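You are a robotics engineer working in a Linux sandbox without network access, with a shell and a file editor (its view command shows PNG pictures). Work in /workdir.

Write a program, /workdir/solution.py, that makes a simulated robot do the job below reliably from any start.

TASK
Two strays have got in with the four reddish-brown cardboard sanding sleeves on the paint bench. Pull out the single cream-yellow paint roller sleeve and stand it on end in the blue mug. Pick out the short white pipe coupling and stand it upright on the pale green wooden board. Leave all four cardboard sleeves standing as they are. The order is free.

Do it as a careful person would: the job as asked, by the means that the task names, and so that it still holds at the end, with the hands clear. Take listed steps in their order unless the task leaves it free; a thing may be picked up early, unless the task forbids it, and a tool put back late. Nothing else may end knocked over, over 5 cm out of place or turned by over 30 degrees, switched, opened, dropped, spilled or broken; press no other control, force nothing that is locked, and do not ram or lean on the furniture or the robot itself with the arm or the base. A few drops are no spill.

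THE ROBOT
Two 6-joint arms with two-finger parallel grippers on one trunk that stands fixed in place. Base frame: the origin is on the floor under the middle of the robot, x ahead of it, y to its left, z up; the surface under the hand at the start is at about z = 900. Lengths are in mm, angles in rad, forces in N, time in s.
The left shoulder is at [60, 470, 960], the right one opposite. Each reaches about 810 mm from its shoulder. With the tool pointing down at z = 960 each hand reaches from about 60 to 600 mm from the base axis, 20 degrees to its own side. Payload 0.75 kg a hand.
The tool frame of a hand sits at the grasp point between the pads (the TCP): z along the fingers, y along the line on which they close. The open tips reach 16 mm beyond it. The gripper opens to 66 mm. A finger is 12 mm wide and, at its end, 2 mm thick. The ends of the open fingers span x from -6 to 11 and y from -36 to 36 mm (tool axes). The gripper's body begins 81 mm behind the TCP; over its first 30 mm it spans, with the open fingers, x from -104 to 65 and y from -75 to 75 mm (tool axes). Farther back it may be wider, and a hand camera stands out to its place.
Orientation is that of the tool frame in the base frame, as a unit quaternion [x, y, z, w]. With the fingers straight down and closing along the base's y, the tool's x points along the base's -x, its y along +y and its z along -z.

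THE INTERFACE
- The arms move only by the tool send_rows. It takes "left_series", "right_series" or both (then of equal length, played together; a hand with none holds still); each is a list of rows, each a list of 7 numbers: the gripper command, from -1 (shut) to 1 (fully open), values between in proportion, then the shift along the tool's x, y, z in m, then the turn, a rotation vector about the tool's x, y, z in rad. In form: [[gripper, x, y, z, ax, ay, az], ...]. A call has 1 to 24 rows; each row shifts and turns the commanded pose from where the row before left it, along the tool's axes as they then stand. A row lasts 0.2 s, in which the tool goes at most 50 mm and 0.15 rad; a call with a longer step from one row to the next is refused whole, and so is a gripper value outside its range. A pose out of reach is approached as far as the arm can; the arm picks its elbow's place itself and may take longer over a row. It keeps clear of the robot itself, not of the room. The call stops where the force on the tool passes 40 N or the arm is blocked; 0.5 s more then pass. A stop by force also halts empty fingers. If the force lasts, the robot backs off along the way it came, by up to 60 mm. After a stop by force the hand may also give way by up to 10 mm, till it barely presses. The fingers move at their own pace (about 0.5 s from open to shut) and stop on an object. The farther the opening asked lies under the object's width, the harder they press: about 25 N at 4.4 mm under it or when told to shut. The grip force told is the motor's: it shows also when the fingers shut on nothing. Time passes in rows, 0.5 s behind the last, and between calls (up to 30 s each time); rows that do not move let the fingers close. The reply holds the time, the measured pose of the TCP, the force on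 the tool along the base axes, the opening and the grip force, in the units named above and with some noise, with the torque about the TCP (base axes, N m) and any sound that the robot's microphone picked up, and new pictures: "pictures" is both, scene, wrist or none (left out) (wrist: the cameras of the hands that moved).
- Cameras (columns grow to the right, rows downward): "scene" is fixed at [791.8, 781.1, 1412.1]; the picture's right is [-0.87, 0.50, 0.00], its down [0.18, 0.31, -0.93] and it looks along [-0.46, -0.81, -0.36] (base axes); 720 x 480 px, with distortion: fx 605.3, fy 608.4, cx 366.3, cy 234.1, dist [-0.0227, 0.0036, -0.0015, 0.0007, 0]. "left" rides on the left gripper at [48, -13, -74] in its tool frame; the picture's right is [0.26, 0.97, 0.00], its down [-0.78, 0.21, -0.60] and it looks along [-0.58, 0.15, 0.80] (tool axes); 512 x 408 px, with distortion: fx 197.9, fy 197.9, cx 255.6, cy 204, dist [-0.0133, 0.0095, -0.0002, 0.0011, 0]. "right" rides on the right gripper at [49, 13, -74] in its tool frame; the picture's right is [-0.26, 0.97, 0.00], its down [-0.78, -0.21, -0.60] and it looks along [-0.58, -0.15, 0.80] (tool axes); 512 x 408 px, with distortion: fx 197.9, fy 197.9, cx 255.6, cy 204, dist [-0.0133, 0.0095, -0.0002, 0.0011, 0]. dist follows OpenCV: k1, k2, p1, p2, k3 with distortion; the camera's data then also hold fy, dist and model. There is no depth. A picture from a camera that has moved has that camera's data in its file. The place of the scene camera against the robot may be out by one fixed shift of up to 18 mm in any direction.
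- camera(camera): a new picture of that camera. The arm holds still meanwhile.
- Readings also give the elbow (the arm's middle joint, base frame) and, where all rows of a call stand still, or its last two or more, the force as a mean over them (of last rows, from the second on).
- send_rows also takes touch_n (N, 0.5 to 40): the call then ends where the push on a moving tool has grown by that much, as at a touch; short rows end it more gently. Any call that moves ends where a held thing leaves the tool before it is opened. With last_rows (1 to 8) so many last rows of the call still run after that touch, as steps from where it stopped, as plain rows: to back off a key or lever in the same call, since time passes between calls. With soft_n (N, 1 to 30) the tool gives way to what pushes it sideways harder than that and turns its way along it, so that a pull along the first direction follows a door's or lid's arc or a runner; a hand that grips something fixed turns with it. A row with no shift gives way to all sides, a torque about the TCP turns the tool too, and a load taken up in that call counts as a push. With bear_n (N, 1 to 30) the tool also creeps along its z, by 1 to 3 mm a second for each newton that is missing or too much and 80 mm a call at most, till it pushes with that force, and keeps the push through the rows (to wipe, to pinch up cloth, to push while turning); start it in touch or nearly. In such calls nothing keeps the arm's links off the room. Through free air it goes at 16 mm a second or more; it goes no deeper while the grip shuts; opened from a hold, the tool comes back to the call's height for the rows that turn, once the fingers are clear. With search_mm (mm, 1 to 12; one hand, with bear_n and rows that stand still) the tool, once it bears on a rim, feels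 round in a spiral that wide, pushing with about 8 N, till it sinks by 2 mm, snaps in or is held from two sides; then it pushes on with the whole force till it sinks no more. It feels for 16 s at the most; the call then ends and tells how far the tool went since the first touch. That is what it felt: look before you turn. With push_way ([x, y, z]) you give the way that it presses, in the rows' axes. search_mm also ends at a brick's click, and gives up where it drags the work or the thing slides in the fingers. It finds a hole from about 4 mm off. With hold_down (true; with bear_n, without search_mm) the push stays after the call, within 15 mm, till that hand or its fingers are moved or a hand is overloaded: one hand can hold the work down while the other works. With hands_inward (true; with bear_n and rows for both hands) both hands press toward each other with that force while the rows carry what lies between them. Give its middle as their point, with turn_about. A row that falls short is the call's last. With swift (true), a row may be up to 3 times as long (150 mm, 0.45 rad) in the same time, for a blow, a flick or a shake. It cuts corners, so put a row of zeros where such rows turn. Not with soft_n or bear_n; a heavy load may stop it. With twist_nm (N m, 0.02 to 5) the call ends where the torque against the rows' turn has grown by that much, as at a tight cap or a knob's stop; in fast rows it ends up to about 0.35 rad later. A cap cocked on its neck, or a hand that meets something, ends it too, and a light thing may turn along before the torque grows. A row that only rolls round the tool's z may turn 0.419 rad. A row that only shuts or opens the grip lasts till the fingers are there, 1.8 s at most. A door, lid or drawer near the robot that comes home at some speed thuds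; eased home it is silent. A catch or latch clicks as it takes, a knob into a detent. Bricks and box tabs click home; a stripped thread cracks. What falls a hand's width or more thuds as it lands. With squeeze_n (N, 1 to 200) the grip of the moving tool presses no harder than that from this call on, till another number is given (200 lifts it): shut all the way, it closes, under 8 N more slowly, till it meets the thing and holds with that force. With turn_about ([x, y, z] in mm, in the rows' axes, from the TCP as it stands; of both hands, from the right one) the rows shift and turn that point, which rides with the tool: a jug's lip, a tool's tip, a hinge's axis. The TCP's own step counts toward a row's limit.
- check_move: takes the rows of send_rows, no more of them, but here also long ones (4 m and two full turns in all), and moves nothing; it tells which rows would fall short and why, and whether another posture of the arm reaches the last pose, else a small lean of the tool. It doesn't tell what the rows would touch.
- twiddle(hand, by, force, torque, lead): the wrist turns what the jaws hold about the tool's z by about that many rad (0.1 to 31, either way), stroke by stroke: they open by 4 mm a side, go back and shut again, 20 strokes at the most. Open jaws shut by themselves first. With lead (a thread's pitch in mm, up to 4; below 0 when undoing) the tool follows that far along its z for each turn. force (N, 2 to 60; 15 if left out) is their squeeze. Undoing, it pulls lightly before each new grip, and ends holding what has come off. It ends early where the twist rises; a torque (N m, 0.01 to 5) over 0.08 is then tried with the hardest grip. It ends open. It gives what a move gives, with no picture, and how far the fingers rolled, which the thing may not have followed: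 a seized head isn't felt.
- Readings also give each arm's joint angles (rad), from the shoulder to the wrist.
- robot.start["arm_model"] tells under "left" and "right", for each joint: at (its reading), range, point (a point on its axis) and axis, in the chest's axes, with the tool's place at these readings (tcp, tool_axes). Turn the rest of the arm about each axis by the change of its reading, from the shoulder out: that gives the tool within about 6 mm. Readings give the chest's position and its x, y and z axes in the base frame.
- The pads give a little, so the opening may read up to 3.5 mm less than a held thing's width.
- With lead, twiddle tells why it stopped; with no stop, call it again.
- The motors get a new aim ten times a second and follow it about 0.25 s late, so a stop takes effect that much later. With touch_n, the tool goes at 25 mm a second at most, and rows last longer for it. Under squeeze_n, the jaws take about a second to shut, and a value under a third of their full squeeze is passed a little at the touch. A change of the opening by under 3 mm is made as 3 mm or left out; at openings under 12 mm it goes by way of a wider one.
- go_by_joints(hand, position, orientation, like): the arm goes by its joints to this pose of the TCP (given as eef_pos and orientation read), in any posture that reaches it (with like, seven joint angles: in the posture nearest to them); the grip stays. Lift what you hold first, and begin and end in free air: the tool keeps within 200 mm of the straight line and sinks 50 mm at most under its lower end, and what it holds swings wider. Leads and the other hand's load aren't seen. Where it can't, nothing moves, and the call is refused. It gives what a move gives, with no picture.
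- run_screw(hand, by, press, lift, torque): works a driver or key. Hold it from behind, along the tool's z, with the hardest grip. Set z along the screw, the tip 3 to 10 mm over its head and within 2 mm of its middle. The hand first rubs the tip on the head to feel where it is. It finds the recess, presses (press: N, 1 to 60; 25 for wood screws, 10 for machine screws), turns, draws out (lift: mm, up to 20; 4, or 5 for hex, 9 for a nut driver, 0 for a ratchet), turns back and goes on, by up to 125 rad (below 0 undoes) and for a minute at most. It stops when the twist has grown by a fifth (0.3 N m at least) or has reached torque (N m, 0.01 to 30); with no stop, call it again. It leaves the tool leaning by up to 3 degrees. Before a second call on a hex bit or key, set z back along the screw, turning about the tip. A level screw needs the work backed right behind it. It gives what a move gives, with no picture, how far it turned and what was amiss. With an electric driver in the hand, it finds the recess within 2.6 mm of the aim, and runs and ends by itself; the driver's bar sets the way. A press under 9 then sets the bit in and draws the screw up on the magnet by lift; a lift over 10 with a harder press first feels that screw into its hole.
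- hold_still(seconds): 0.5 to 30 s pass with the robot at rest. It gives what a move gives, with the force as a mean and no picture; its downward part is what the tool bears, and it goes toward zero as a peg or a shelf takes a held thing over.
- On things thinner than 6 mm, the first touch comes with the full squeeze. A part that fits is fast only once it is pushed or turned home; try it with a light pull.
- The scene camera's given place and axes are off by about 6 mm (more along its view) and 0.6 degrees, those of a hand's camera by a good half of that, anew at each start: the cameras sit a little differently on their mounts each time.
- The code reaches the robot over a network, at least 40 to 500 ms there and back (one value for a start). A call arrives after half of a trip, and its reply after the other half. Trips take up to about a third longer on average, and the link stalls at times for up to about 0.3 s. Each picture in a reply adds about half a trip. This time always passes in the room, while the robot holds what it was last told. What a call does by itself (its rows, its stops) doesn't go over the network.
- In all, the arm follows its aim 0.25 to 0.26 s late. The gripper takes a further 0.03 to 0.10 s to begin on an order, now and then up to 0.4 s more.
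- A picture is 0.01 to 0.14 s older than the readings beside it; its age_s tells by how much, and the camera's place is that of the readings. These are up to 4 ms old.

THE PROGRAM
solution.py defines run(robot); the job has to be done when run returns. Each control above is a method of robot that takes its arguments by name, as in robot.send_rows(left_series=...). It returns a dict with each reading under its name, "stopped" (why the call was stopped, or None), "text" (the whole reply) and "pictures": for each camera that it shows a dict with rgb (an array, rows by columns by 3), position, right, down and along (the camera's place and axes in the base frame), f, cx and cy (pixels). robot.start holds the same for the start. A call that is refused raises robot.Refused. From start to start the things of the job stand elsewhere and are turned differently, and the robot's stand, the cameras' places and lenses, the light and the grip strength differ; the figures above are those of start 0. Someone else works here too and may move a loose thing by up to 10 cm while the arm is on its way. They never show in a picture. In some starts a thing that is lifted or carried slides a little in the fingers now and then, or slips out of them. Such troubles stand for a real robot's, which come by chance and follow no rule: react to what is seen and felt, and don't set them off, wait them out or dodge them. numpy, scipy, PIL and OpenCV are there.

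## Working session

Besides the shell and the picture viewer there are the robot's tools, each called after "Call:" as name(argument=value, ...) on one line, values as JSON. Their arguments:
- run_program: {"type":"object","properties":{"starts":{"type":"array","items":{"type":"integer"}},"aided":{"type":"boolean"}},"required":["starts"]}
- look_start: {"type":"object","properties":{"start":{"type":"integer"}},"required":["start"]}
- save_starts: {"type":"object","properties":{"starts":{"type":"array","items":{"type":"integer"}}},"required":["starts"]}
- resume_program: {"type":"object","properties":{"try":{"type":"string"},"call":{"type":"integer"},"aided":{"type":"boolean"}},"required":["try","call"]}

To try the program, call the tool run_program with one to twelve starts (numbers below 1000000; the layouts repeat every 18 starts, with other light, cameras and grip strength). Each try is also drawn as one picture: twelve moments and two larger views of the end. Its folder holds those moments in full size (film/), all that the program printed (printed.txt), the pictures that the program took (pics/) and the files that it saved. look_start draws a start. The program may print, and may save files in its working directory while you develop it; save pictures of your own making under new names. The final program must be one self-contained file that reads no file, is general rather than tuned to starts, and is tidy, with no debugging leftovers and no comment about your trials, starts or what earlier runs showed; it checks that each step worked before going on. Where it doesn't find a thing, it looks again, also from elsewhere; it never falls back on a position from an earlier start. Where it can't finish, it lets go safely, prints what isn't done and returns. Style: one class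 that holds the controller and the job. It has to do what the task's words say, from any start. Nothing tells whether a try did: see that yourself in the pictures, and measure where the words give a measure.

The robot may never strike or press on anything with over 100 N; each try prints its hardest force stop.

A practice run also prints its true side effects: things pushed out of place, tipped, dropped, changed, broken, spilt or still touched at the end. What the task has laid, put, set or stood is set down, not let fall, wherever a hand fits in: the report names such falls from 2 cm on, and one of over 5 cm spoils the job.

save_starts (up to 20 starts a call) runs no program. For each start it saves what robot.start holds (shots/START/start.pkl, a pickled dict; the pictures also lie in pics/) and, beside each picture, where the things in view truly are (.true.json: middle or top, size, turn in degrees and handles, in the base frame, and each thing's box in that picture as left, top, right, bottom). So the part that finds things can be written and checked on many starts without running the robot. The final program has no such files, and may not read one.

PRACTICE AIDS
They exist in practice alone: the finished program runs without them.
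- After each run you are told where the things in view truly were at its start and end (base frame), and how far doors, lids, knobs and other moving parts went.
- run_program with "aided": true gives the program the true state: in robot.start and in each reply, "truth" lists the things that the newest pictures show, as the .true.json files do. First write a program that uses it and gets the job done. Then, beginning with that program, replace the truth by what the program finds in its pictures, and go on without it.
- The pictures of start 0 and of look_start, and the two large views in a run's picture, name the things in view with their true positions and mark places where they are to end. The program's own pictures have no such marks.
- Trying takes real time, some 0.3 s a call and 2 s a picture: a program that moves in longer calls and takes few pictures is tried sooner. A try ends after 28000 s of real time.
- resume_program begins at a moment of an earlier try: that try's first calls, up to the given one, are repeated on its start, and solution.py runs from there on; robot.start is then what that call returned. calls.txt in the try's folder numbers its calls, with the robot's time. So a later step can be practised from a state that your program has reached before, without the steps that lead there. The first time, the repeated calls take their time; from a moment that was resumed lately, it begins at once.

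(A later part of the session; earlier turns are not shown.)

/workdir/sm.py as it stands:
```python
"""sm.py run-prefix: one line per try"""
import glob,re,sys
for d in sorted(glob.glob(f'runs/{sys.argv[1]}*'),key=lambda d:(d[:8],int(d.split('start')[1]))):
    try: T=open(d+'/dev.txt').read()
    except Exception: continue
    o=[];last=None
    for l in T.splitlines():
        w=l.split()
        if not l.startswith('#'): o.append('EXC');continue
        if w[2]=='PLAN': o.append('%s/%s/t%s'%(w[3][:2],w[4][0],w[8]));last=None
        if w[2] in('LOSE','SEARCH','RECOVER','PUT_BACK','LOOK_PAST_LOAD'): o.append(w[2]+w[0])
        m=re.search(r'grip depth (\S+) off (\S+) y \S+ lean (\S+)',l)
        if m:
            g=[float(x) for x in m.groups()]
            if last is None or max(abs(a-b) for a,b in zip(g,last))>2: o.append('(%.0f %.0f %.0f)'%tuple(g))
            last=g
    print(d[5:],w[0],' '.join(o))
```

Call:
run_program(starts=[1,4,5,9,12,13], aided=true)

```text
start 1: the program ran to its end; ended at 149 s after 80 calls; force stops 0; side effects: none; picture: runs/016_start1/film.png
truly, at the start (base frame, mm): small roller sleeve middle [584.0, -164.0, 950.0], turned -110.0 degrees; mug middle [532.0, -287.0, 947.0], turned 31.0 degrees; drain coupling middle [562.0, -40.0, 922.0], turned 78.0 degrees; old painted drawer front middle [476.0, 204.0, 909.0], turned -97.0 degrees; sanding sleeve middle [797.0, -210.0, 950.0], turned 20.0 degrees; sanding sleeve middle [735.0, 19.0, 950.0], turned -165.0 degrees; sanding sleeve middle [846.0, -44.0, 950.0], turned -168.0 degrees; sanding sleeve middle [849.0, 144.0, 950.0], turned 31.0 degrees; primed drawer front middle [575.0, 550.0, 909.0], turned -88.0 degrees; sanding pad middle [498.0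, -470.0, 914.0], turned -80.0 degrees
truly, at the end (base frame, mm): small roller sleeve middle [518.0, -298.0, 957.0], turned -113.0 degrees; mug middle [532.0, -287.0, 947.0], turned 31.0 degrees; drain coupling middle [477.0, 205.0, 940.0], turned 64.0 degrees; old painted drawer front middle [476.0, 204.0, 909.0], turned -97.0 degrees; sanding sleeve middle [797.0, -210.0, 950.0], turned 20.0 degrees; sanding sleeve middle [735.0, 19.0, 950.0], turned -165.0 degrees; sanding sleeve middle [846.0, -44.0, 950.0], turned -168.0 degrees; sanding sleeve middle [849.0, 144.0, 950.0], turned 31.0 degrees; sanding pad middle [498.0, -470.0, 914.0], turned -80.0 degrees; primed drawer front middle [575.0, 550.0, 909.0], turned -88.0 degrees
truly, parts that move: finishing drawer slides from 0 (shut) to 340 (open) mm: 0 at the start, 0 to 0 on the way, 0 at the end
shift mug [ 69. -14.   0.]
shift board [-79.  17.   0.]

start 4: the program ran to its end; ended at 120 s after 82 calls; force stops 0; side effects: none; picture: runs/016_start4/film.png
truly, at the start (base frame, mm): small roller sleeve middle [447.0, -125.0, 950.0], turned 142.0 degrees; mug middle [395.0, -248.0, 947.0], turned -91.0 degrees; drain coupling middle [439.0, 94.0, 922.0], turned 86.0 degrees; old painted drawer front middle [380.0, 239.0, 909.0], turned -170.0 degrees; sanding sleeve middle [564.0, -166.0, 950.0], turned -169.0 degrees; sanding sleeve middle [623.0, 13.0, 950.0], turned -23.0 degrees; sanding sleeve middle [719.0, -61.0, 950.0], turned 26.0 degrees; sanding sleeve middle [671.0, 108.0, 950.0], turned -38.0 degrees; primed drawer front middle [398.0, 505.0, 909.0], turned -88.0 degrees; paint brush middle [559.0, 300.0, 908.0], turned 88.0 degrees; open paint can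 middle [638.0, 485.0, 937.0], turned -90.0 degrees; sanding pad middle [398.0, -470.0, 914.0], turned -80.0 degrees
truly, at the end (base frame, mm): small roller sleeve middle [393.0, -231.0, 957.0], turned 130.0 degrees; mug middle [395.0, -248.0, 947.0], turned -91.0 degrees; drain coupling middle [380.0, 239.0, 940.0], turned 108.0 degrees; old painted drawer front middle [380.0, 239.0, 909.0], turned -170.0 degrees; sanding sleeve middle [564.0, -166.0, 950.0], turned -169.0 degrees; sanding sleeve middle [623.0, 13.0, 950.0], turned -23.0 degrees; sanding sleeve middle [719.0, -61.0, 950.0], turned 26.0 degrees; sanding sleeve middle [671.0, 108.0, 950.0], turned -38.0 degrees; sanding pad middle [398.0, -470.0, 914.0], turned -80.0 degrees; primed drawer front middle [398.0, 505.0, 909.0], turned -88.0 degrees; paint brush middle [559.0, 300.0, 908.0], turned 88.0 degrees; open paint can middle [638.0, 485.0, 937.0], turned -90.0 degrees
truly, parts that move: finishing drawer slides from 0 (shut) to 340 (open) mm: 0 at the start, 0 to 0 on the way, 0 at the end; masking drawer slides from 0 (shut) to 340 (open) mm: 0 at the start, 0 to 0 on the way, 0 at the end
shift mug [13. 61.  0.]
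shift board [-41. -41.   0.]

start 5: the program ran to its end; ended at 119 s after 78 calls; force stops 0; side effects: none; picture: runs/016_start5/film.png
truly, at the start (base frame, mm): small roller sleeve middle [442.0, -74.0, 950.0], turned -68.0 degrees; mug middle [412.0, -210.0, 947.0], turned -103.0 degrees; drain coupling middle [395.0, 28.0, 922.0], turned -169.0 degrees; old painted drawer front middle [393.0, 280.0, 909.0], turned -2.0 degrees; sanding sleeve middle [561.0, -57.0, 950.0], turned 110.0 degrees; sanding sleeve middle [561.0, 41.0, 950.0], turned 45.0 degrees; sanding sleeve middle [661.0, -22.0, 950.0], turned 177.0 degrees; sanding sleeve middle [683.0, 157.0, 950.0], turned 126.0 degrees; sanding pad middle [398.0, -420.0, 914.0], turned -80.0 degrees; paint brush middle [559.0, 354.0, 908.0], turned 88.0 degrees
truly, at the end (base frame, mm): small roller sleeve middle [416.0, -194.0, 957.0], turned -100.0 degrees; mug middle [412.0, -210.0, 947.0], turned -103.0 degrees; drain coupling middle [396.0, 281.0, 940.0], turned -150.0 degrees; old painted drawer front middle [393.0, 280.0, 909.0], turned -2.0 degrees; sanding sleeve middle [561.0, -57.0, 950.0], turned 110.0 degrees; sanding sleeve middle [561.0, 41.0, 950.0], turned 45.0 degrees; sanding sleeve middle [661.0, -22.0, 950.0], turned 177.0 degrees; sanding sleeve middle [683.0, 157.0, 950.0], turned 126.0 degrees; sanding pad middle [398.0, -420.0, 914.0], turned -80.0 degrees; primed drawer front middle [398.0, 559.0, 909.0], turned -88.0 degrees; paint brush middle [559.0, 354.0, 908.0], turned 88.0 degrees
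truly, parts that move: finishing drawer slides from 0 (shut) to 340 (open) mm: 0 at the start, 0 to 0 on the way, 0 at the end
shift mug [-70. -23.   0.]
shift board [ 17. -96.   0.]

start 9: the program ran to its end; ended at 271 s after 160 calls; force stops 0; side effects: none; picture: runs/016_start9/film.png
truly, at the start (base frame, mm): small roller sleeve middle [537.0, -91.0, 950.0], turned 148.0 degrees; mug middle [541.0, -191.0, 947.0], turned -171.0 degrees; drain coupling middle [519.0, 68.0, 922.0], turned 16.0 degrees; old painted drawer front middle [510.0, 255.0, 909.0], turned 180.0 degrees; sanding sleeve middle [655.0, -91.0, 950.0], turned 4.0 degrees; sanding sleeve middle [657.0, -10.0, 950.0], turned -176.0 degrees; sanding sleeve middle [770.0, -65.0, 950.0], turned 180.0 degrees; sanding sleeve middle [845.0, 43.0, 950.0], turned 4.0 degrees; primed drawer front middle [498.0, 545.0, 909.0], turned -88.0 degrees
truly, at the end (base frame, mm): small roller sleeve middle [557.0, -189.0, 957.0], turned 132.0 degrees; mug middle [541.0, -191.0, 947.0], turned -171.0 degrees; drain coupling middle [510.0, 256.0, 940.0], turned -21.0 degrees; old painted drawer front middle [510.0, 255.0, 909.0], turned 180.0 degrees; sanding sleeve middle [655.0, -91.0, 950.0], turned 4.0 degrees; sanding sleeve middle [657.0, -10.0, 950.0], turned -176.0 degrees; sanding sleeve middle [770.0, -65.0, 950.0], turned 180.0 degrees; sanding sleeve middle [845.0, 43.0, 950.0], turned 4.0 degrees; sanding pad middle [498.0, -420.0, 914.0], turned -80.0 degrees; primed drawer front middle [498.0, 545.0, 909.0], turned -88.0 degrees
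truly, parts that move: finishing drawer slides from 0 (shut) to 340 (open) mm: 0 at the start, 0 to 0 on the way, 0 at the end; masking drawer slides from 0 (shut) to 340 (open) mm: 0 at the start, 0 to 0 on the way, 0 at the end; water spray bottle trigger turns from 0 (shut) to 20 (open) degrees: -0 at the start, -0 to -0 on the way, -0 at the end; kitchen scale tare button slides from 0 (shut) to 2 (open) mm: -0 at the start, -0 to -0 on the way, -0 at the end
shift mug [-49.  31.   0.]
shift board [73. 18.  0.]
Trouble: the coupling is not in the fingers.
Trouble: the coupling is not in the fingers.

start 12: the program ran to its end; ended at 135 s after 73 calls; force stops 0; side effects: none; picture: runs/016_start12/film.png
truly, at the start (base frame, mm): small roller sleeve middle [371.0, -12.0, 950.0], turned 170.0 degrees; mug middle [464.0, -107.0, 947.0], turned -7.0 degrees; drain coupling middle [338.0, 174.0, 922.0], turned 128.0 degrees; old painted drawer front middle [410.0, 350.0, 909.0], turned -180.0 degrees; sanding sleeve middle [571.0, -20.0, 950.0], turned 3.0 degrees; sanding sleeve middle [590.0, 90.0, 950.0], turned 180.0 degrees; sanding sleeve middle [685.0, 41.0, 950.0], turned 100.0 degrees; sanding sleeve middle [689.0, 179.0, 950.0], turned -32.0 degrees; subway tile middle [505.0, -653.0, 939.0], turned -92.0 degrees; subway tile middle [507.0, -654.0, 931.0], turned -88.0 degrees; sanding pad middle [398.0, -220.0, 914.0], turned -80.0 degrees; subway tile middle [504.0, -655.0, 923.0], turned -88.0 degrees; subway tile middle [508.0, -654.0, 915.0], turned -90.0 degrees; subway tile middle [602.0, -656.0, 939.0], turned -91.0 degrees; subway tile middle [604.0, -654.0, 931.0], turned -91.0 degrees; subway tile middle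 [603.0, -655.0, 923.0], turned -89.0 degrees
truly, at the end (base frame, mm): small roller sleeve middle [446.0, -107.0, 957.0], turned 97.0 degrees; mug middle [464.0, -107.0, 947.0], turned -7.0 degrees; drain coupling middle [414.0, 350.0, 940.0], turned 151.0 degrees; old painted drawer front middle [410.0, 350.0, 909.0], turned 180.0 degrees; sanding sleeve middle [571.0, -20.0, 950.0], turned 3.0 degrees; sanding sleeve middle [590.0, 90.0, 950.0], turned 180.0 degrees; sanding sleeve middle [685.0, 41.0, 950.0], turned 100.0 degrees; sanding sleeve middle [689.0, 179.0, 950.0], turned -32.0 degrees; sanding pad middle [398.0, -220.0, 914.0], turned -80.0 degrees; primed drawer front middle [398.0, 640.0, 909.0], turned -88.0 degrees; paint brush middle [559.0, 435.0, 908.0], turned 88.0 degrees; subway tile middle [505.0, -653.0, 939.0], turned -92.0 degrees; subway tile middle [507.0, -654.0, 931.0], turned -88.0 degrees; subway tile middle [504.0, -655.0, 923.0], turned -88.0 degrees; subway tile middle [508.0, -654.0, 915.0], turned -90.0 degrees
truly, parts that move: finishing drawer slides from 0 (shut) to 340 (open) mm: 0 at the start, 0 to 0 on the way, 0 at the end; heat gun trigger slides from 0 (shut) to 8 (open) mm: -0 at the start, -0 to -0 on the way, -0 at the end
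shift mug [ 48. -83.   0.]
shift board [-47.  74.   0.]

start 13: the program ran to its end; ended at 139 s after 84 calls; force stops 0; side effects: none; picture: runs/016_start13/film.png
truly, at the start (base frame, mm): small roller sleeve middle [550.0, -159.0, 950.0], turned -180.0 degrees; mug middle [531.0, -309.0, 947.0], turned 47.0 degrees; drain coupling middle [627.0, -21.0, 922.0], turned -33.0 degrees; old painted drawer front middle [476.0, 144.0, 909.0], turned -164.0 degrees; sanding sleeve middle [681.0, -188.0, 950.0], turned 159.0 degrees; sanding sleeve middle [720.0, -22.0, 950.0], turned -133.0 degrees; sanding sleeve middle [849.0, -85.0, 950.0], turned 28.0 degrees; sanding sleeve middle [777.0, 91.0, 950.0], turned -131.0 degrees; primed drawer front middle [528.0, 500.0, 909.0], turned -88.0 degrees; grout sponge middle [428.0, 780.0, 916.0]
truly, at the end (base frame, mm): small roller sleeve middle [519.0, -322.0, 957.0], turned 168.0 degrees; mug middle [531.0, -309.0, 947.0], turned 47.0 degrees; drain coupling middle [477.0, 144.0, 940.0], turned -24.0 degrees; old painted drawer front middle [476.0, 144.0, 909.0], turned -164.0 degrees; sanding sleeve middle [681.0, -188.0, 950.0], turned 159.0 degrees; sanding sleeve middle [720.0, -22.0, 950.0], turned -133.0 degrees; sanding sleeve middle [849.0, -85.0, 950.0], turned 28.0 degrees; sanding sleeve middle [777.0, 91.0, 950.0], turned -131.0 degrees; sanding pad middle [448.0, -520.0, 914.0], turned -80.0 degrees; primed drawer front middle [528.0, 500.0, 909.0], turned -88.0 degrees
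truly, parts that move: finishing drawer slides from 0 (shut) to 340 (open) mm: 0 at the start, 0 to 0 on the way, 0 at the end; water spray bottle trigger turns from 0 (shut) to 20 (open) degrees: -0 at the start, -0 to -0 on the way, -0 at the end; masking drawer slides from 0 (shut) to 340 (open) mm: 0 at the start, 0 to 0 on the way, 0 at the end
shift mug [-85.  27.   0.]
shift board [-80.  -3.   0.]
```

```bash
cd /workdir && ls && python3 au.py 016; python3 sm.py 016; python3 sl.py 016
```

```text
an1.py
an2.py
an3.py
an4.py
an5.py
an6.py
an7.py
an8.py
au.py
build.sh
clutter.py
cm.py
devtail.py
err.pkl
finger.pkl
hook_shift.py
hook_topple.py
jt.py
kin.py
lib.py
main.py
main_008.py
main_012.py
main_015.py
mv.py
pic.py
pics
replay.py
res.py
rp.py
runs
sh.py
shots
sl.py
sm.py
solution.py
st.pkl
st.py
start0
stl.py
t1.py
t2.py
t3.py
t4.py
t5.py
t6.py
t7.py
t8.py
tab.py
txt.py
016_start1 | elbow>0.42 pitch>0.50 roll<1.03 F<36
016_start12 | elbow>0.43 pitch>0.83 roll<0.50 F<27
016_start13 | elbow>0.47 pitch>0.32 roll<0.87 F<34 | #29 glide 1mm n5
016_start4 | elbow>0.50 pitch>0.83 roll<0.16 F<30
016_start5 | elbow>0.41 pitch>0.82 roll<0.21 F<27
016_start9 | elbow>0.44 pitch>0.42 roll<0.78 F<33 | #59 STOP left elbow 0.68 | #82 STOP left elbow 1.25 | #33 glide 3mm n5 | #39 glide 2mm n5 | #60 glide 11mm n1 | #83 glide 11mm n1 | #135 glide 3mm n5
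016_start1 #80 ro/r/t30 ro/r/t36 (15 -1 36) co/l/t48 (21 -1 48)
016_start4 #82 ro/r/t24 (16 -1 24) co/l/t18 co/l/t18 (20 0 18)
016_start5 #78 ro/r/t24 ro/r/t24 (15 0 24) co/l/t18 (22 -0 18)
016_start9 #160 ro/r/t36 (14 -2 36) co/l/t24 (20 -2 24) LOSE#59 RECOVER#59 co/l/t24 (20 0 24) LOOK_PAST_LOAD#80 LOSE#82 RECOVER#82 co/l/t44 (20 0 47) co/l/t36 (21 -1 36) (19 -0 35)
016_start12 #73 ro/r/t30 (15 -1 30) co/l/t18 (21 0 18)
016_start13 #84 ro/r/t30 (14 -0 30) co/r/t57 co/l/t42 (21 0 42)
016_start12 ro 7@11s | co
016_start9 ro | co OUT@5s(h83) | co OUT@14s(h100) | co 5@14s | co
15 carries
```

```bash
cd /workdir && sed -n 1,420p main.py
```

```text
"""Stand the paint roller sleeve in the blue mug and the pipe coupling on the green board.

The outlines of the things and of the robot's own fingers are fitted to every picture. One Kalman
filter turns these fits into the poses of the things and into the errors of the cameras and of the
arms' readings. Lengths are in mm, angles in rad; a pose is a point p with a rotation matrix R.
"""
from itertools import product
from types import SimpleNamespace

import cv2
import numpy as np
from scipy.spatial.transform import Rotation

# The things. Tubes are given by outer radius, radius of the opening and height.
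BENCH = 900.
TUBES = {'mug': (39., 38.2, 95.), 'roller': (28., 13.2, 100.),
         'coupling': (26., 21., 45.), 'sleeve': (28., 25.5, 100.)}
BOARD_HALF = np.array([120., 80., 9.])
MUG_FLOOR, MUG_HANDLE = 7., (77., 86.)
GOES_TO = {'roller': 'mug', 'coupling': 'board'}
GRIP_DEPTHS = {'roller': (14.,), 'coupling': (20., 14., 8.)}      # from the upper end, the best first
UPENDING = {'roller': 0., 'coupling': 30.}                        # the cost of standing one the other way up
SLIDE = 16.                                                       # room left under a load for sliding down

# The arms: waist, shoulder, elbow, forearm roll, wrist pitch and wrist roll.
SIDES = {'left': 1, 'right': -1}
SHOULDER = {hand: np.array([60., 470. * side, 960.]) for hand, side in SIDES.items()}
UPPER_ARM, FOREARM, HAND = 305.9, 300., 199.8
LOWEST = np.array([-1.9, -1.3, .42, -2., .3, -2.6])       # the elbow and the wrist always stay bent
HIGHEST = np.array([1.9, 1.3, 2.45, 2., 2.05, 2.6])
LEEWAY = np.array([.5, .1, .03, .4, .1, .3])              # by how much a move may pass the planned limits
PLAY = np.array([3, 28, 10, 5, 7, 2]) / 1000      # what friction swallows when a joint turns back
PINCH = np.array([3., 0., 9.])                    # where the pads meet a tube, in tool axes
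OPEN = 66.
HAND_SIGHT = 570.                                 # farther things are too small in a hand's picture

# Standard deviations of the filter's blocks of six numbers.
ARM_TWIST = [.02, .005, .005, .04, .02, .05]      # joint errors that only turn the tool
ARM_OFFSET = [.004] * 6                           # joint errors that also shift it
ARM_DRIFT = [1.5] * 3 + [.004] * 3                # the rest, which changes with the posture
HAND_CAMERA = [3.5] * 3 + [.006] * 3
SCENE_CAMERA = [12.] * 3 + [.012] * 3
IN_FINGERS = [2., 1., 2., .025, .06, .025]
NEAR_A_GUESS = [4.] * 3 + [.05] * 3

NO_EDGE, SILHOUETTE, BORE, CREASE, LIP = range(5)
UP = np.array([0., 0., 1.])
FLIP = np.diag([1., -1., -1.])
SPINS = 48


# ---------------------------------------------------------------------------------- geometry

def dot(a, b):
    return np.einsum('...i,...i->...', a, b)


def norm(v):
    return np.sqrt(dot(v, v))


def unit(v):
    return v / np.maximum(norm(v), 1e-9)[..., None]


def turned(R, v):
    return np.einsum('...ij,...j->...i', R, v)


def rot(vector):
    return Rotation.from_rotvec(vector).as_matrix()


def rotvec(R):
    return Rotation.from_matrix(R).as_rotvec()


def about(axis, angle):
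    """Rotation about the x, y or z axis (0, 1 or 2)."""
    return rot(np.multiply.outer(angle, np.eye(3)[axis]))


def leaning(heading, lean):
    """The tool pointing down, tipped by lean toward the heading."""
    return about(2, heading) @ about(1, np.pi - lean)


def levered(J, lever):
    """The Jacobian J (shift over turn) of a body, for a point that lies lever away on it."""
    return np.vstack([J[:3] + np.cross(J[3:], lever, axis=0), J[3:]])


def variances(deviations):
    return np.diag(np.square(deviations))


def cylinder_gap(points, p, R, radius, height):
    """Distance of points from a solid cylinder, below zero inside it."""
    local = (points - p) @ R
    out = np.hypot(local[..., 0], local[..., 1]) - radius
    over = abs(local[..., 2]) - height / 2
    return np.where((out > 0) & (over > 0), np.hypot(out, over), np.maximum(out, over))


def cylinder_hides(eye, points, p, R, radius, height):
    """Whether the lines from the eye to the points pass through a solid cylinder."""
    start, way = (eye - p) @ R, (points - eye) @ R
    a, b = dot(way[..., :2], way[..., :2]) + 1e-9, way[..., :2] @ start[:2]
    root = np.sqrt(np.maximum(b * b - a * (start[:2] @ start[:2] - radius ** 2), 0))
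    ends = [(z - start[2]) / (way[..., 2] + 1e-9) for z in (-height / 2, height / 2)]
    enter = np.maximum((-b - root) / a, np.minimum(*ends))
    leave = np.minimum((-b + root) / a, np.maximum(*ends))
    return np.maximum(enter, 0) < np.minimum(leave, 1)


# ---------------------------------------------------------------------------------- the arm's shape

def forward(hand, q):
    """The tool's pose at the joint angles q, and the joints' places and axes."""
    p, R = SHOULDER[hand] + 0 * q[..., :3], np.eye(3)
    places, axes = [], []
    for angle, axis, link in zip(q.T, (2, 1, 1, 2, 1, 2), (0, UPPER_ARM, FOREARM, 0, HAND, 0)):
        R = R @ about(axis, angle)
        places.append(p)
        axes.append(R[..., axis])
        p = p + link * R[..., 2]
    return p, R, np.stack(places, -2), np.stack(axes, -2)


def inverse(hand, p, R):
    """The joint angles for a pose of the tool, elbow up; out of reach, the elbow is straight."""
    wrist = p - HAND * R[..., 2] - SHOULDER[hand]
    x, y, z = wrist.T
    waist = np.arctan2(y, x)
    cosine = (dot(wrist, wrist) - UPPER_ARM ** 2 - FOREARM ** 2) / (2 * UPPER_ARM * FOREARM)
    elbow = np.arccos(np.clip(cosine, -1, 1))
    shoulder = (np.arctan2(np.hypot(x, y), z)
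                - np.arctan2(FOREARM * np.sin(elbow), UPPER_ARM + FOREARM * np.cos(elbow)))
    W = (about(2, waist) @ about(1, shoulder + elbow)).swapaxes(-1, -2) @ R
    return np.stack([waist, shoulder, elbow, np.arctan2(W[..., 1, 2], W[..., 0, 2]),
                     np.arccos(np.clip(W[..., 2, 2], -1, 1)), np.arctan2(W[..., 2, 1], -W[..., 2, 0])], -1)


def reading_error(hand, q):
    """How an arm's twist, offset and drift shift and turn the tool from where it is read."""
    p, _, places, axes = forward(hand, q)
    J = np.zeros(q.shape[:-1] + (6, 18))
    J[..., 3:, :6] = J[..., 3:, 6:12] = axes.swapaxes(-1, -2)
    J[..., :3, 6:12] = np.cross(axes, p[..., None, :] - places).swapaxes(-1, -2)
    J[..., 12:] = np.eye(6)
    return J


def allowed(q, leeway=0):
    return np.all((q > LOWEST - leeway) & (q < HIGHEST + leeway), -1)


def strain(q):
    """How awkward postures are; infinite beyond the joints' limits."""
    straight = np.maximum([.9, .55] - q[..., [2, 4]], 0)
    return np.where(allowed(q), 6 * dot(straight, straight) + .4 * q[..., 3] ** 2 + .2 * q[..., 5] ** 2, np.inf)


def subdivided(hand, stations, pace):
    """Postures through the stations, in steps of at most pace mm and pace / 300 rad."""
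    path = [stations[0]]
    for a, b in zip(stations, stations[1:]):
        p, R = forward(hand, np.linspace(a, b, 9))[:2]
        turns = norm(rotvec(R[1:] @ R[:-1].swapaxes(1, 2)))
        longest = max(norm(np.diff(p, axis=0)).max(), 300 * turns.max())
        path.extend(np.linspace(a, b, int(8 * longest / pace) + 2)[1:])


def finger_points(width):
    """Points on the edges of the two fingers, in tool axes."""
    sections = np.array([[16.3, -1.5, 8.3, 0, 2.7], [-20, -15, 15.5, 4, 18.5],
                         [-35, -20, 19, 5, 25], [-52, -27, 33, 7, 32], [-80, -27, 30, 7, 32]])
    levels = np.array([16.3, 7, -2, -11, -20, -35, -52, -66, -80])
    back, front, inner, outer = (np.interp(-levels, -sections[:, 0], s) for s in sections.T[1:])
    finger = np.vstack([np.c_[x, y + width / 2, levels]
                        for x in (back, front) for y in (inner, outer)])
    return np.array([finger, finger * [1, -1, 1]])


def hand_points(width):
    """Points on the fingers, the gripper's body, the camera, the bracket and the wrist."""
    boxes = [(-35, 35, 75, -111, -81), (40, 62, 30, -100, -76), (45, 76, 30, -135, -100),
             (-104, -45, 30, -111, -95), (-135, -60, 30, -175, -108), (-38, 38, 38, -230, -140)]
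    points = [np.mgrid[x0:x1:3j, -y:y:(2 + y // 20) * 1j, z0:z1:2j].reshape(3, -1).T
              for x0, x1, y, z0, z1 in boxes]
    return np.vstack([*finger_points(width), *points])


def hand_cylinders(p, R, width):
    """Rough solids for the fingers and the body of a hand: centre, axes, radius and height of each."""
    parts = [(0, side * (width / 2 + y), z, radius, height) for side in (1, -1)
             for y, z, radius, height in ((3, 6, 8, 22), (10, -20, 16, 30), (20, -58, 26, 46))]
    parts.append((0, 0, -125, 72, 88))
    return [(p + R @ part[:3], R, *part[3:]) for part in parts]


def tube_points(kind):
    radius, _, height = TUBES[kind]
    ring = about(2, np.arange(12) * np.pi / 6)[..., 0] * radius
    return np.vstack([ring + z * height * UP for z in (-.5, 0, .5)])


# ---------------------------------------------------------------------------------- outlines
# For m poses, each gives points (m, n, 3), the edge's direction and the way out at each, and its sort.

def tube_outline(kind, p, R, eye):
    radius, opening, height = TUBES[kind]
    to_eye = eye - p
    axis = R[..., 2]
    if kind != 'mug':
        axis = axis * np.where(dot(axis, to_eye) < 0, -1, 1)[:, None]
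    along = dot(axis, to_eye)[:, None]
    across = to_eye - along * axis
    toward, distance = unit(across)[:, None], norm(across)[:, None]
    axis = axis[:, None]
    graze = np.arccos(np.minimum(radius / (distance + 1e-9), 1))
    near = graze * np.linspace(-.93, .93, 14)
    far = np.pi + (np.pi - graze) * np.linspace(-.93, .93, 16)
    circle = 0 * graze + np.linspace(0, 2 * np.pi, {'mug': 44, 'sleeve': 11}.get(kind, 22), endpoint=False)
    top, flank = height / 2, (distance > radius + 2) * SILHOUETTE
    over, face = along > top, along > top + .08 * distance
    levels = np.linspace(4 - top, top - 4, int(height / 8))
    taper = (levels / top - .5) * (kind == 'mug')
    pieces = [(sign * graze + 0 * levels, radius + taper, levels, flank) for sign in (1, -1)]
    if kind == 'mug':
        pieces += [(near, radius - 3, -top, flank), (circle, opening, top, face * LIP)]
    else:
        pieces += [(near, radius, -top, flank), (far, radius, top, over * SILHOUETTE),
                   (near, radius, top, np.where(over, face * CREASE * (kind != 'sleeve'), SILHOUETTE) * flank),
                   (circle, opening, top, face * BORE)]
    angle, r, z, sort = (np.hstack(part) for part in zip(*(np.broadcast_arrays(*x) for x in pieces)))
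    out = np.cos(angle)[..., None] * toward + np.sin(angle)[..., None] * np.cross(axis, toward)
    straight = np.arange(angle.shape[1])[:, None] < 2 * len(levels)
    points = p[:, None] + r[..., None] * out + z[..., None] * axis
    return points, np.where(straight, axis, np.cross(axis, out)), out, sort


def board_outline(p, R, eye):
    out = np.repeat([[1., 0, 0], [0, 1, 0], [-1, 0, 0], [0, -1, 0]], 14, 0)
    way = np.cross(UP, out)
    rim = (out + way * np.tile(np.linspace(-.9, .9, 14), 4)[:, None]) * BOARD_HALF
    rim, way, out = (v @ R.swapaxes(1, 2) for v in (rim, way, out))
    points = rim + p[:, None]
    level = np.where(dot(out, eye - points) > 0, -1, 1) * BOARD_HALF[2]
    return points + level[..., None] * R[:, None, :, 2], way, out, np.full(level.shape, SILHOUETTE)


def finger_outline(p, R, width):
    edges = [((8.6, 3.4, 14.2), (12.6, 12.2, -5.6), (1, 0, .3), 10),
             ((5.5, .1, 16.3), (.8, .1, 16.3), (0, 0, 1), 4),
             ((-2.8, .5, 12.6), (-13.5, 3.5, -16.4), (-1, 0, .3), 10)]
    parts = np.hstack([[np.linspace(a, b, n) + [0, width / 2, 0], [unit(np.subtract(b, a))] * n, [out] * n]
                       for a, b, out, n in edges])
    points, way, out = (v @ R.swapaxes(1, 2) for v in np.hstack([parts, parts * [1, -1, 1]]))
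    return points + p[:, None], way, out, np.full(points.shape[:2], SILHOUETTE)


# ---------------------------------------------------------------------------------- pictures

def project(view, points):
    local = (points - view.eye) @ view.axes
    depth = np.maximum(local[..., 2], 5.)
    x, y = local[..., 0] / depth, local[..., 1] / depth
    k1, k2, p1, p2, k3 = view.dist
    r2 = np.minimum(x * x + y * y, 4)
    scale = 1 + r2 * (k1 + r2 * (k2 + r2 * k3))
    return view.mid + view.focal * np.stack([x * scale + 2 * p1 * x * y + p2 * (r2 + 2 * x * x),
                                             y * scale + 2 * p2 * x * y + p1 * (r2 + 2 * y * y)], -1)


def framed(view, pixels):
    return np.all((pixels > 4) & (pixels < view.size - 5), -1)


def sample(image, pixels):
    flat = pixels.reshape(-1, 2).astype(np.float32)
    rows = np.pad(flat, ((0, 1024 - len(flat) % 1024), (0, 0))).reshape(-1, 1024, 2)
    values = cv2.remap(image, rows, None, cv2.INTER_LINEAR, borderMode=cv2.BORDER_REPLICATE)
    return values.reshape(-1, *image.shape[2:])[:len(flat)].reshape(pixels.shape[:-1] + image.shape[2:])


def edge_pixels(view, points, way, out):
    """The pixels of edge points and the outward normals there."""
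    pixels = project(view, points)
    normal = unit((project(view, points + .5 * way) - pixels)[..., ::-1] * [1, -1])
    return pixels, normal * np.sign(dot(normal, project(view, points + .5 * out) - pixels))[..., None]


def pixels_per_mm(view, points):
    return view.focal[0] / np.maximum((points - view.eye) @ view.axes[:, 2], 20)


def band(x, low, high, soft):
    return np.clip(np.minimum(x - low, high - x) / soft + .5, 0, 1)


def colour_maps(rgb, bare):
    """For each kind of thing, how much the pixels look like it, judged against those of the bare bench."""
    r, g, b = cv2.split(np.log(cv2.GaussianBlur(rgb, (0, 0), 1.1) + 4))
    colours = np.dstack([r - g, b - g, g])
    wood, bench = sample(colours, bare), np.float32([.06, -.145, 5.05])
    for window in (.1, .07, .05, .04, .04):
        weight = np.exp(-.5 * np.sum(((wood - bench) / [window, window, .4]) ** 2, 1))
        bench = np.float32((weight @ wood + 2 * bench) / (weight.sum() + 2))
    red, blue, light = cv2.split(colours - bench)
    return {'sleeve': band(red, .25, 1.5, .1) * band(blue, -.4, .25, .1),
            'mug': band(red, -2, -.12, .08) * band(blue, .36, 2, .1),
            'roller': band(red, -.15, -.04, .03) * band(red + blue, -.17, .03, .04) * band(light, -.7, 2, .2),
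            'coupling': band(red, -.17, -.02, .03) * band(blue, .055, .3, .05) * band(light, -.9, 2, .3),
            'board': band(red, -.45, -.125, .04) * band(blue, -.3, .12, .04) * band(light, -1.3, 2, .2),
            'fingers': band(light, -9, -.5, .3)}


def nearest_edges(view, kind, pixels, normal, sort, reach):
    """How far along its normal the best edge of the right sort lies from each pixel, if there is one."""
    steps = np.arange(-reach - 3., reach + 3.5)
    line = pixels[:, None] + steps[:, None] * normal[:, None]
    sideways = normal[:, None, ::-1] * [1, -1]
    tone = sum(sample(view.tone, line + k * sideways) for k in (-1.3, 0, 1.3)) / 3
    slope = (tone[:, 2:] - tone[:, :-2]) / 2
    like = sample(view.like[kind], line)
    inside, middle, outside = like[:, :-4], like[:, 2:-2], like[:, 4:]
    sort = sort[:, None]
    strength = np.select([sort == SILHOUETTE, sort == BORE], [norm(slope), slope[..., 0]], -slope[..., 0])
    trust = np.select([sort == SILHOUETTE, sort == BORE, sort == CREASE],
                      [np.clip(inside - .7 * outside, 0, 1), .2 + .8 * np.maximum(middle, outside),
                       .2 + .8 * inside], 1)
    height = strength[:, 1:-1]
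    peak = (height >= strength[:, :-2]) & (height > strength[:, 2:])
    score = peak * np.sqrt(np.maximum(height, 0)) * trust * np.exp(-.5 * (steps[2:-2] / (reach + .5)) ** 2)
    each, best = np.arange(len(score)), score.argmax(1)
    before, at, after = (strength[each, best + k] for k in range(3))
    offset = steps[2:-2][best] + .5 * (before - after) / np.minimum(before - 2 * at + after, -1e-6)
    found = (score[each, best] > .7) & (at > 2.5)
    return offset * found, found


# ---------------------------------------------------------------------------------- the job

class Job:
    """The controller and the job.

    A thing lies near its pose p, R (in its hand's tool axes, if held); its block of the filter has the rest.
    """

    def __init__(self, robot):
        self.robot = robot
        self.x, self.P = np.zeros(0), np.zeros((0, 0))
        self.looks = 0
        self.draws = np.random.default_rng(0).normal(size=(700, 6)) * np.linspace(0, 1, 700)[:, None] ** .1
        self.mounts = {'scene': self.add_block(SCENE_CAMERA)}
        self.arms = {}
        for hand in SIDES:
            self.mounts[hand] = self.add_block(HAND_CAMERA)
            errors = self.add_block(ARM_TWIST + ARM_OFFSET + ARM_DRIFT)
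            self.arms[hand] = SimpleNamespace(errors=errors, q=None, side=np.ones(6), opening=OPEN,
                                              load=None, taken_at=None, parked=False)
        self.things = [SimpleNamespace(kind=kind, block=self.add_block([1.] * 6), hand=None, p=None, R=None,
                                       known=False, doubted=False, may_lie=False, seen=0)
                       for kind in ['mug', 'roller', 'board', 'coupling'] + ['sleeve'] * 4]
        self.named = {thing.kind: thing for thing in self.things}
        self.read(robot.start)
        for arm in self.arms.values():
            arm.aim = arm.q

    # ------------------------------------------------------------------ the filter

    def add_block(self, deviations):
        block = slice(len(self.x), len(self.x) + len(deviations))
        self.x, self.P = np.pad(self.x, (0, len(deviations))), np.pad(self.P, (0, len(deviations)))
        self.P[block, block] = variances(deviations)
        return block

    def read(self, reply):
        """Take over the arms' readings; an arm's drift is forgotten as it moves on."""
        for hand, arm in self.arms.items():
            arm.p = np.array(reply[hand + '_eef_pos'])
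            arm.R = Rotation.from_quat(reply[hand + '_orientation']).as_matrix()
            arm.width = reply[hand + '_width']
            q = inverse(hand, arm.p, arm.R)
            kept = 1 if arm.q is None else np.exp(-max(norm(q - arm.q) - .003, 0) / 1.2)
            drift = slice(arm.errors.stop - 6, arm.errors.stop)
            self.x[drift] *= kept
            self.P[drift] *= kept
            self.P[:, drift] *= kept
            self.P[drift, drift] += (1 - kept ** 2) * variances(ARM_DRIFT)
            arm.q = q

    def tool(self, hand):
        """The true pose of a tool (of the base, for anything but a hand) and its Jacobian."""
        J = np.zeros((6, len(self.x)))
        if hand not in SIDES:
            return np.zeros(3), np.eye(3), J
        arm = self.arms[hand]
        J[:, arm.errors] = reading_error(hand, arm.q)
        error = J @ self.x
        return arm.p + error[:3], rot(error[3:]) @ arm.R, J

    def attached(self, hand, block, p, R):
        """The true pose and Jacobian of what rides at about p, R on a hand or on the base."""
        origin, axes, J = self.tool(hand)
        lever = axes @ (p + self.x[block][:3])
        J = levered(J, lever)
        J[:, block] = np.kron(np.eye(2), axes)
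        return origin + lever, axes @ rot(self.x[block][3:]) @ R, J

    def known(self, ignoring=()):
        return [thing for thing in self.things if thing.known and all(thing is not other for other in ignoring)]

    def frame(self, thing):
        if thing.kind == 'fingers':
            return self.tool(thing.hand)
        return self.attached(thing.hand, thing.block, thing.p, thing.R)
```

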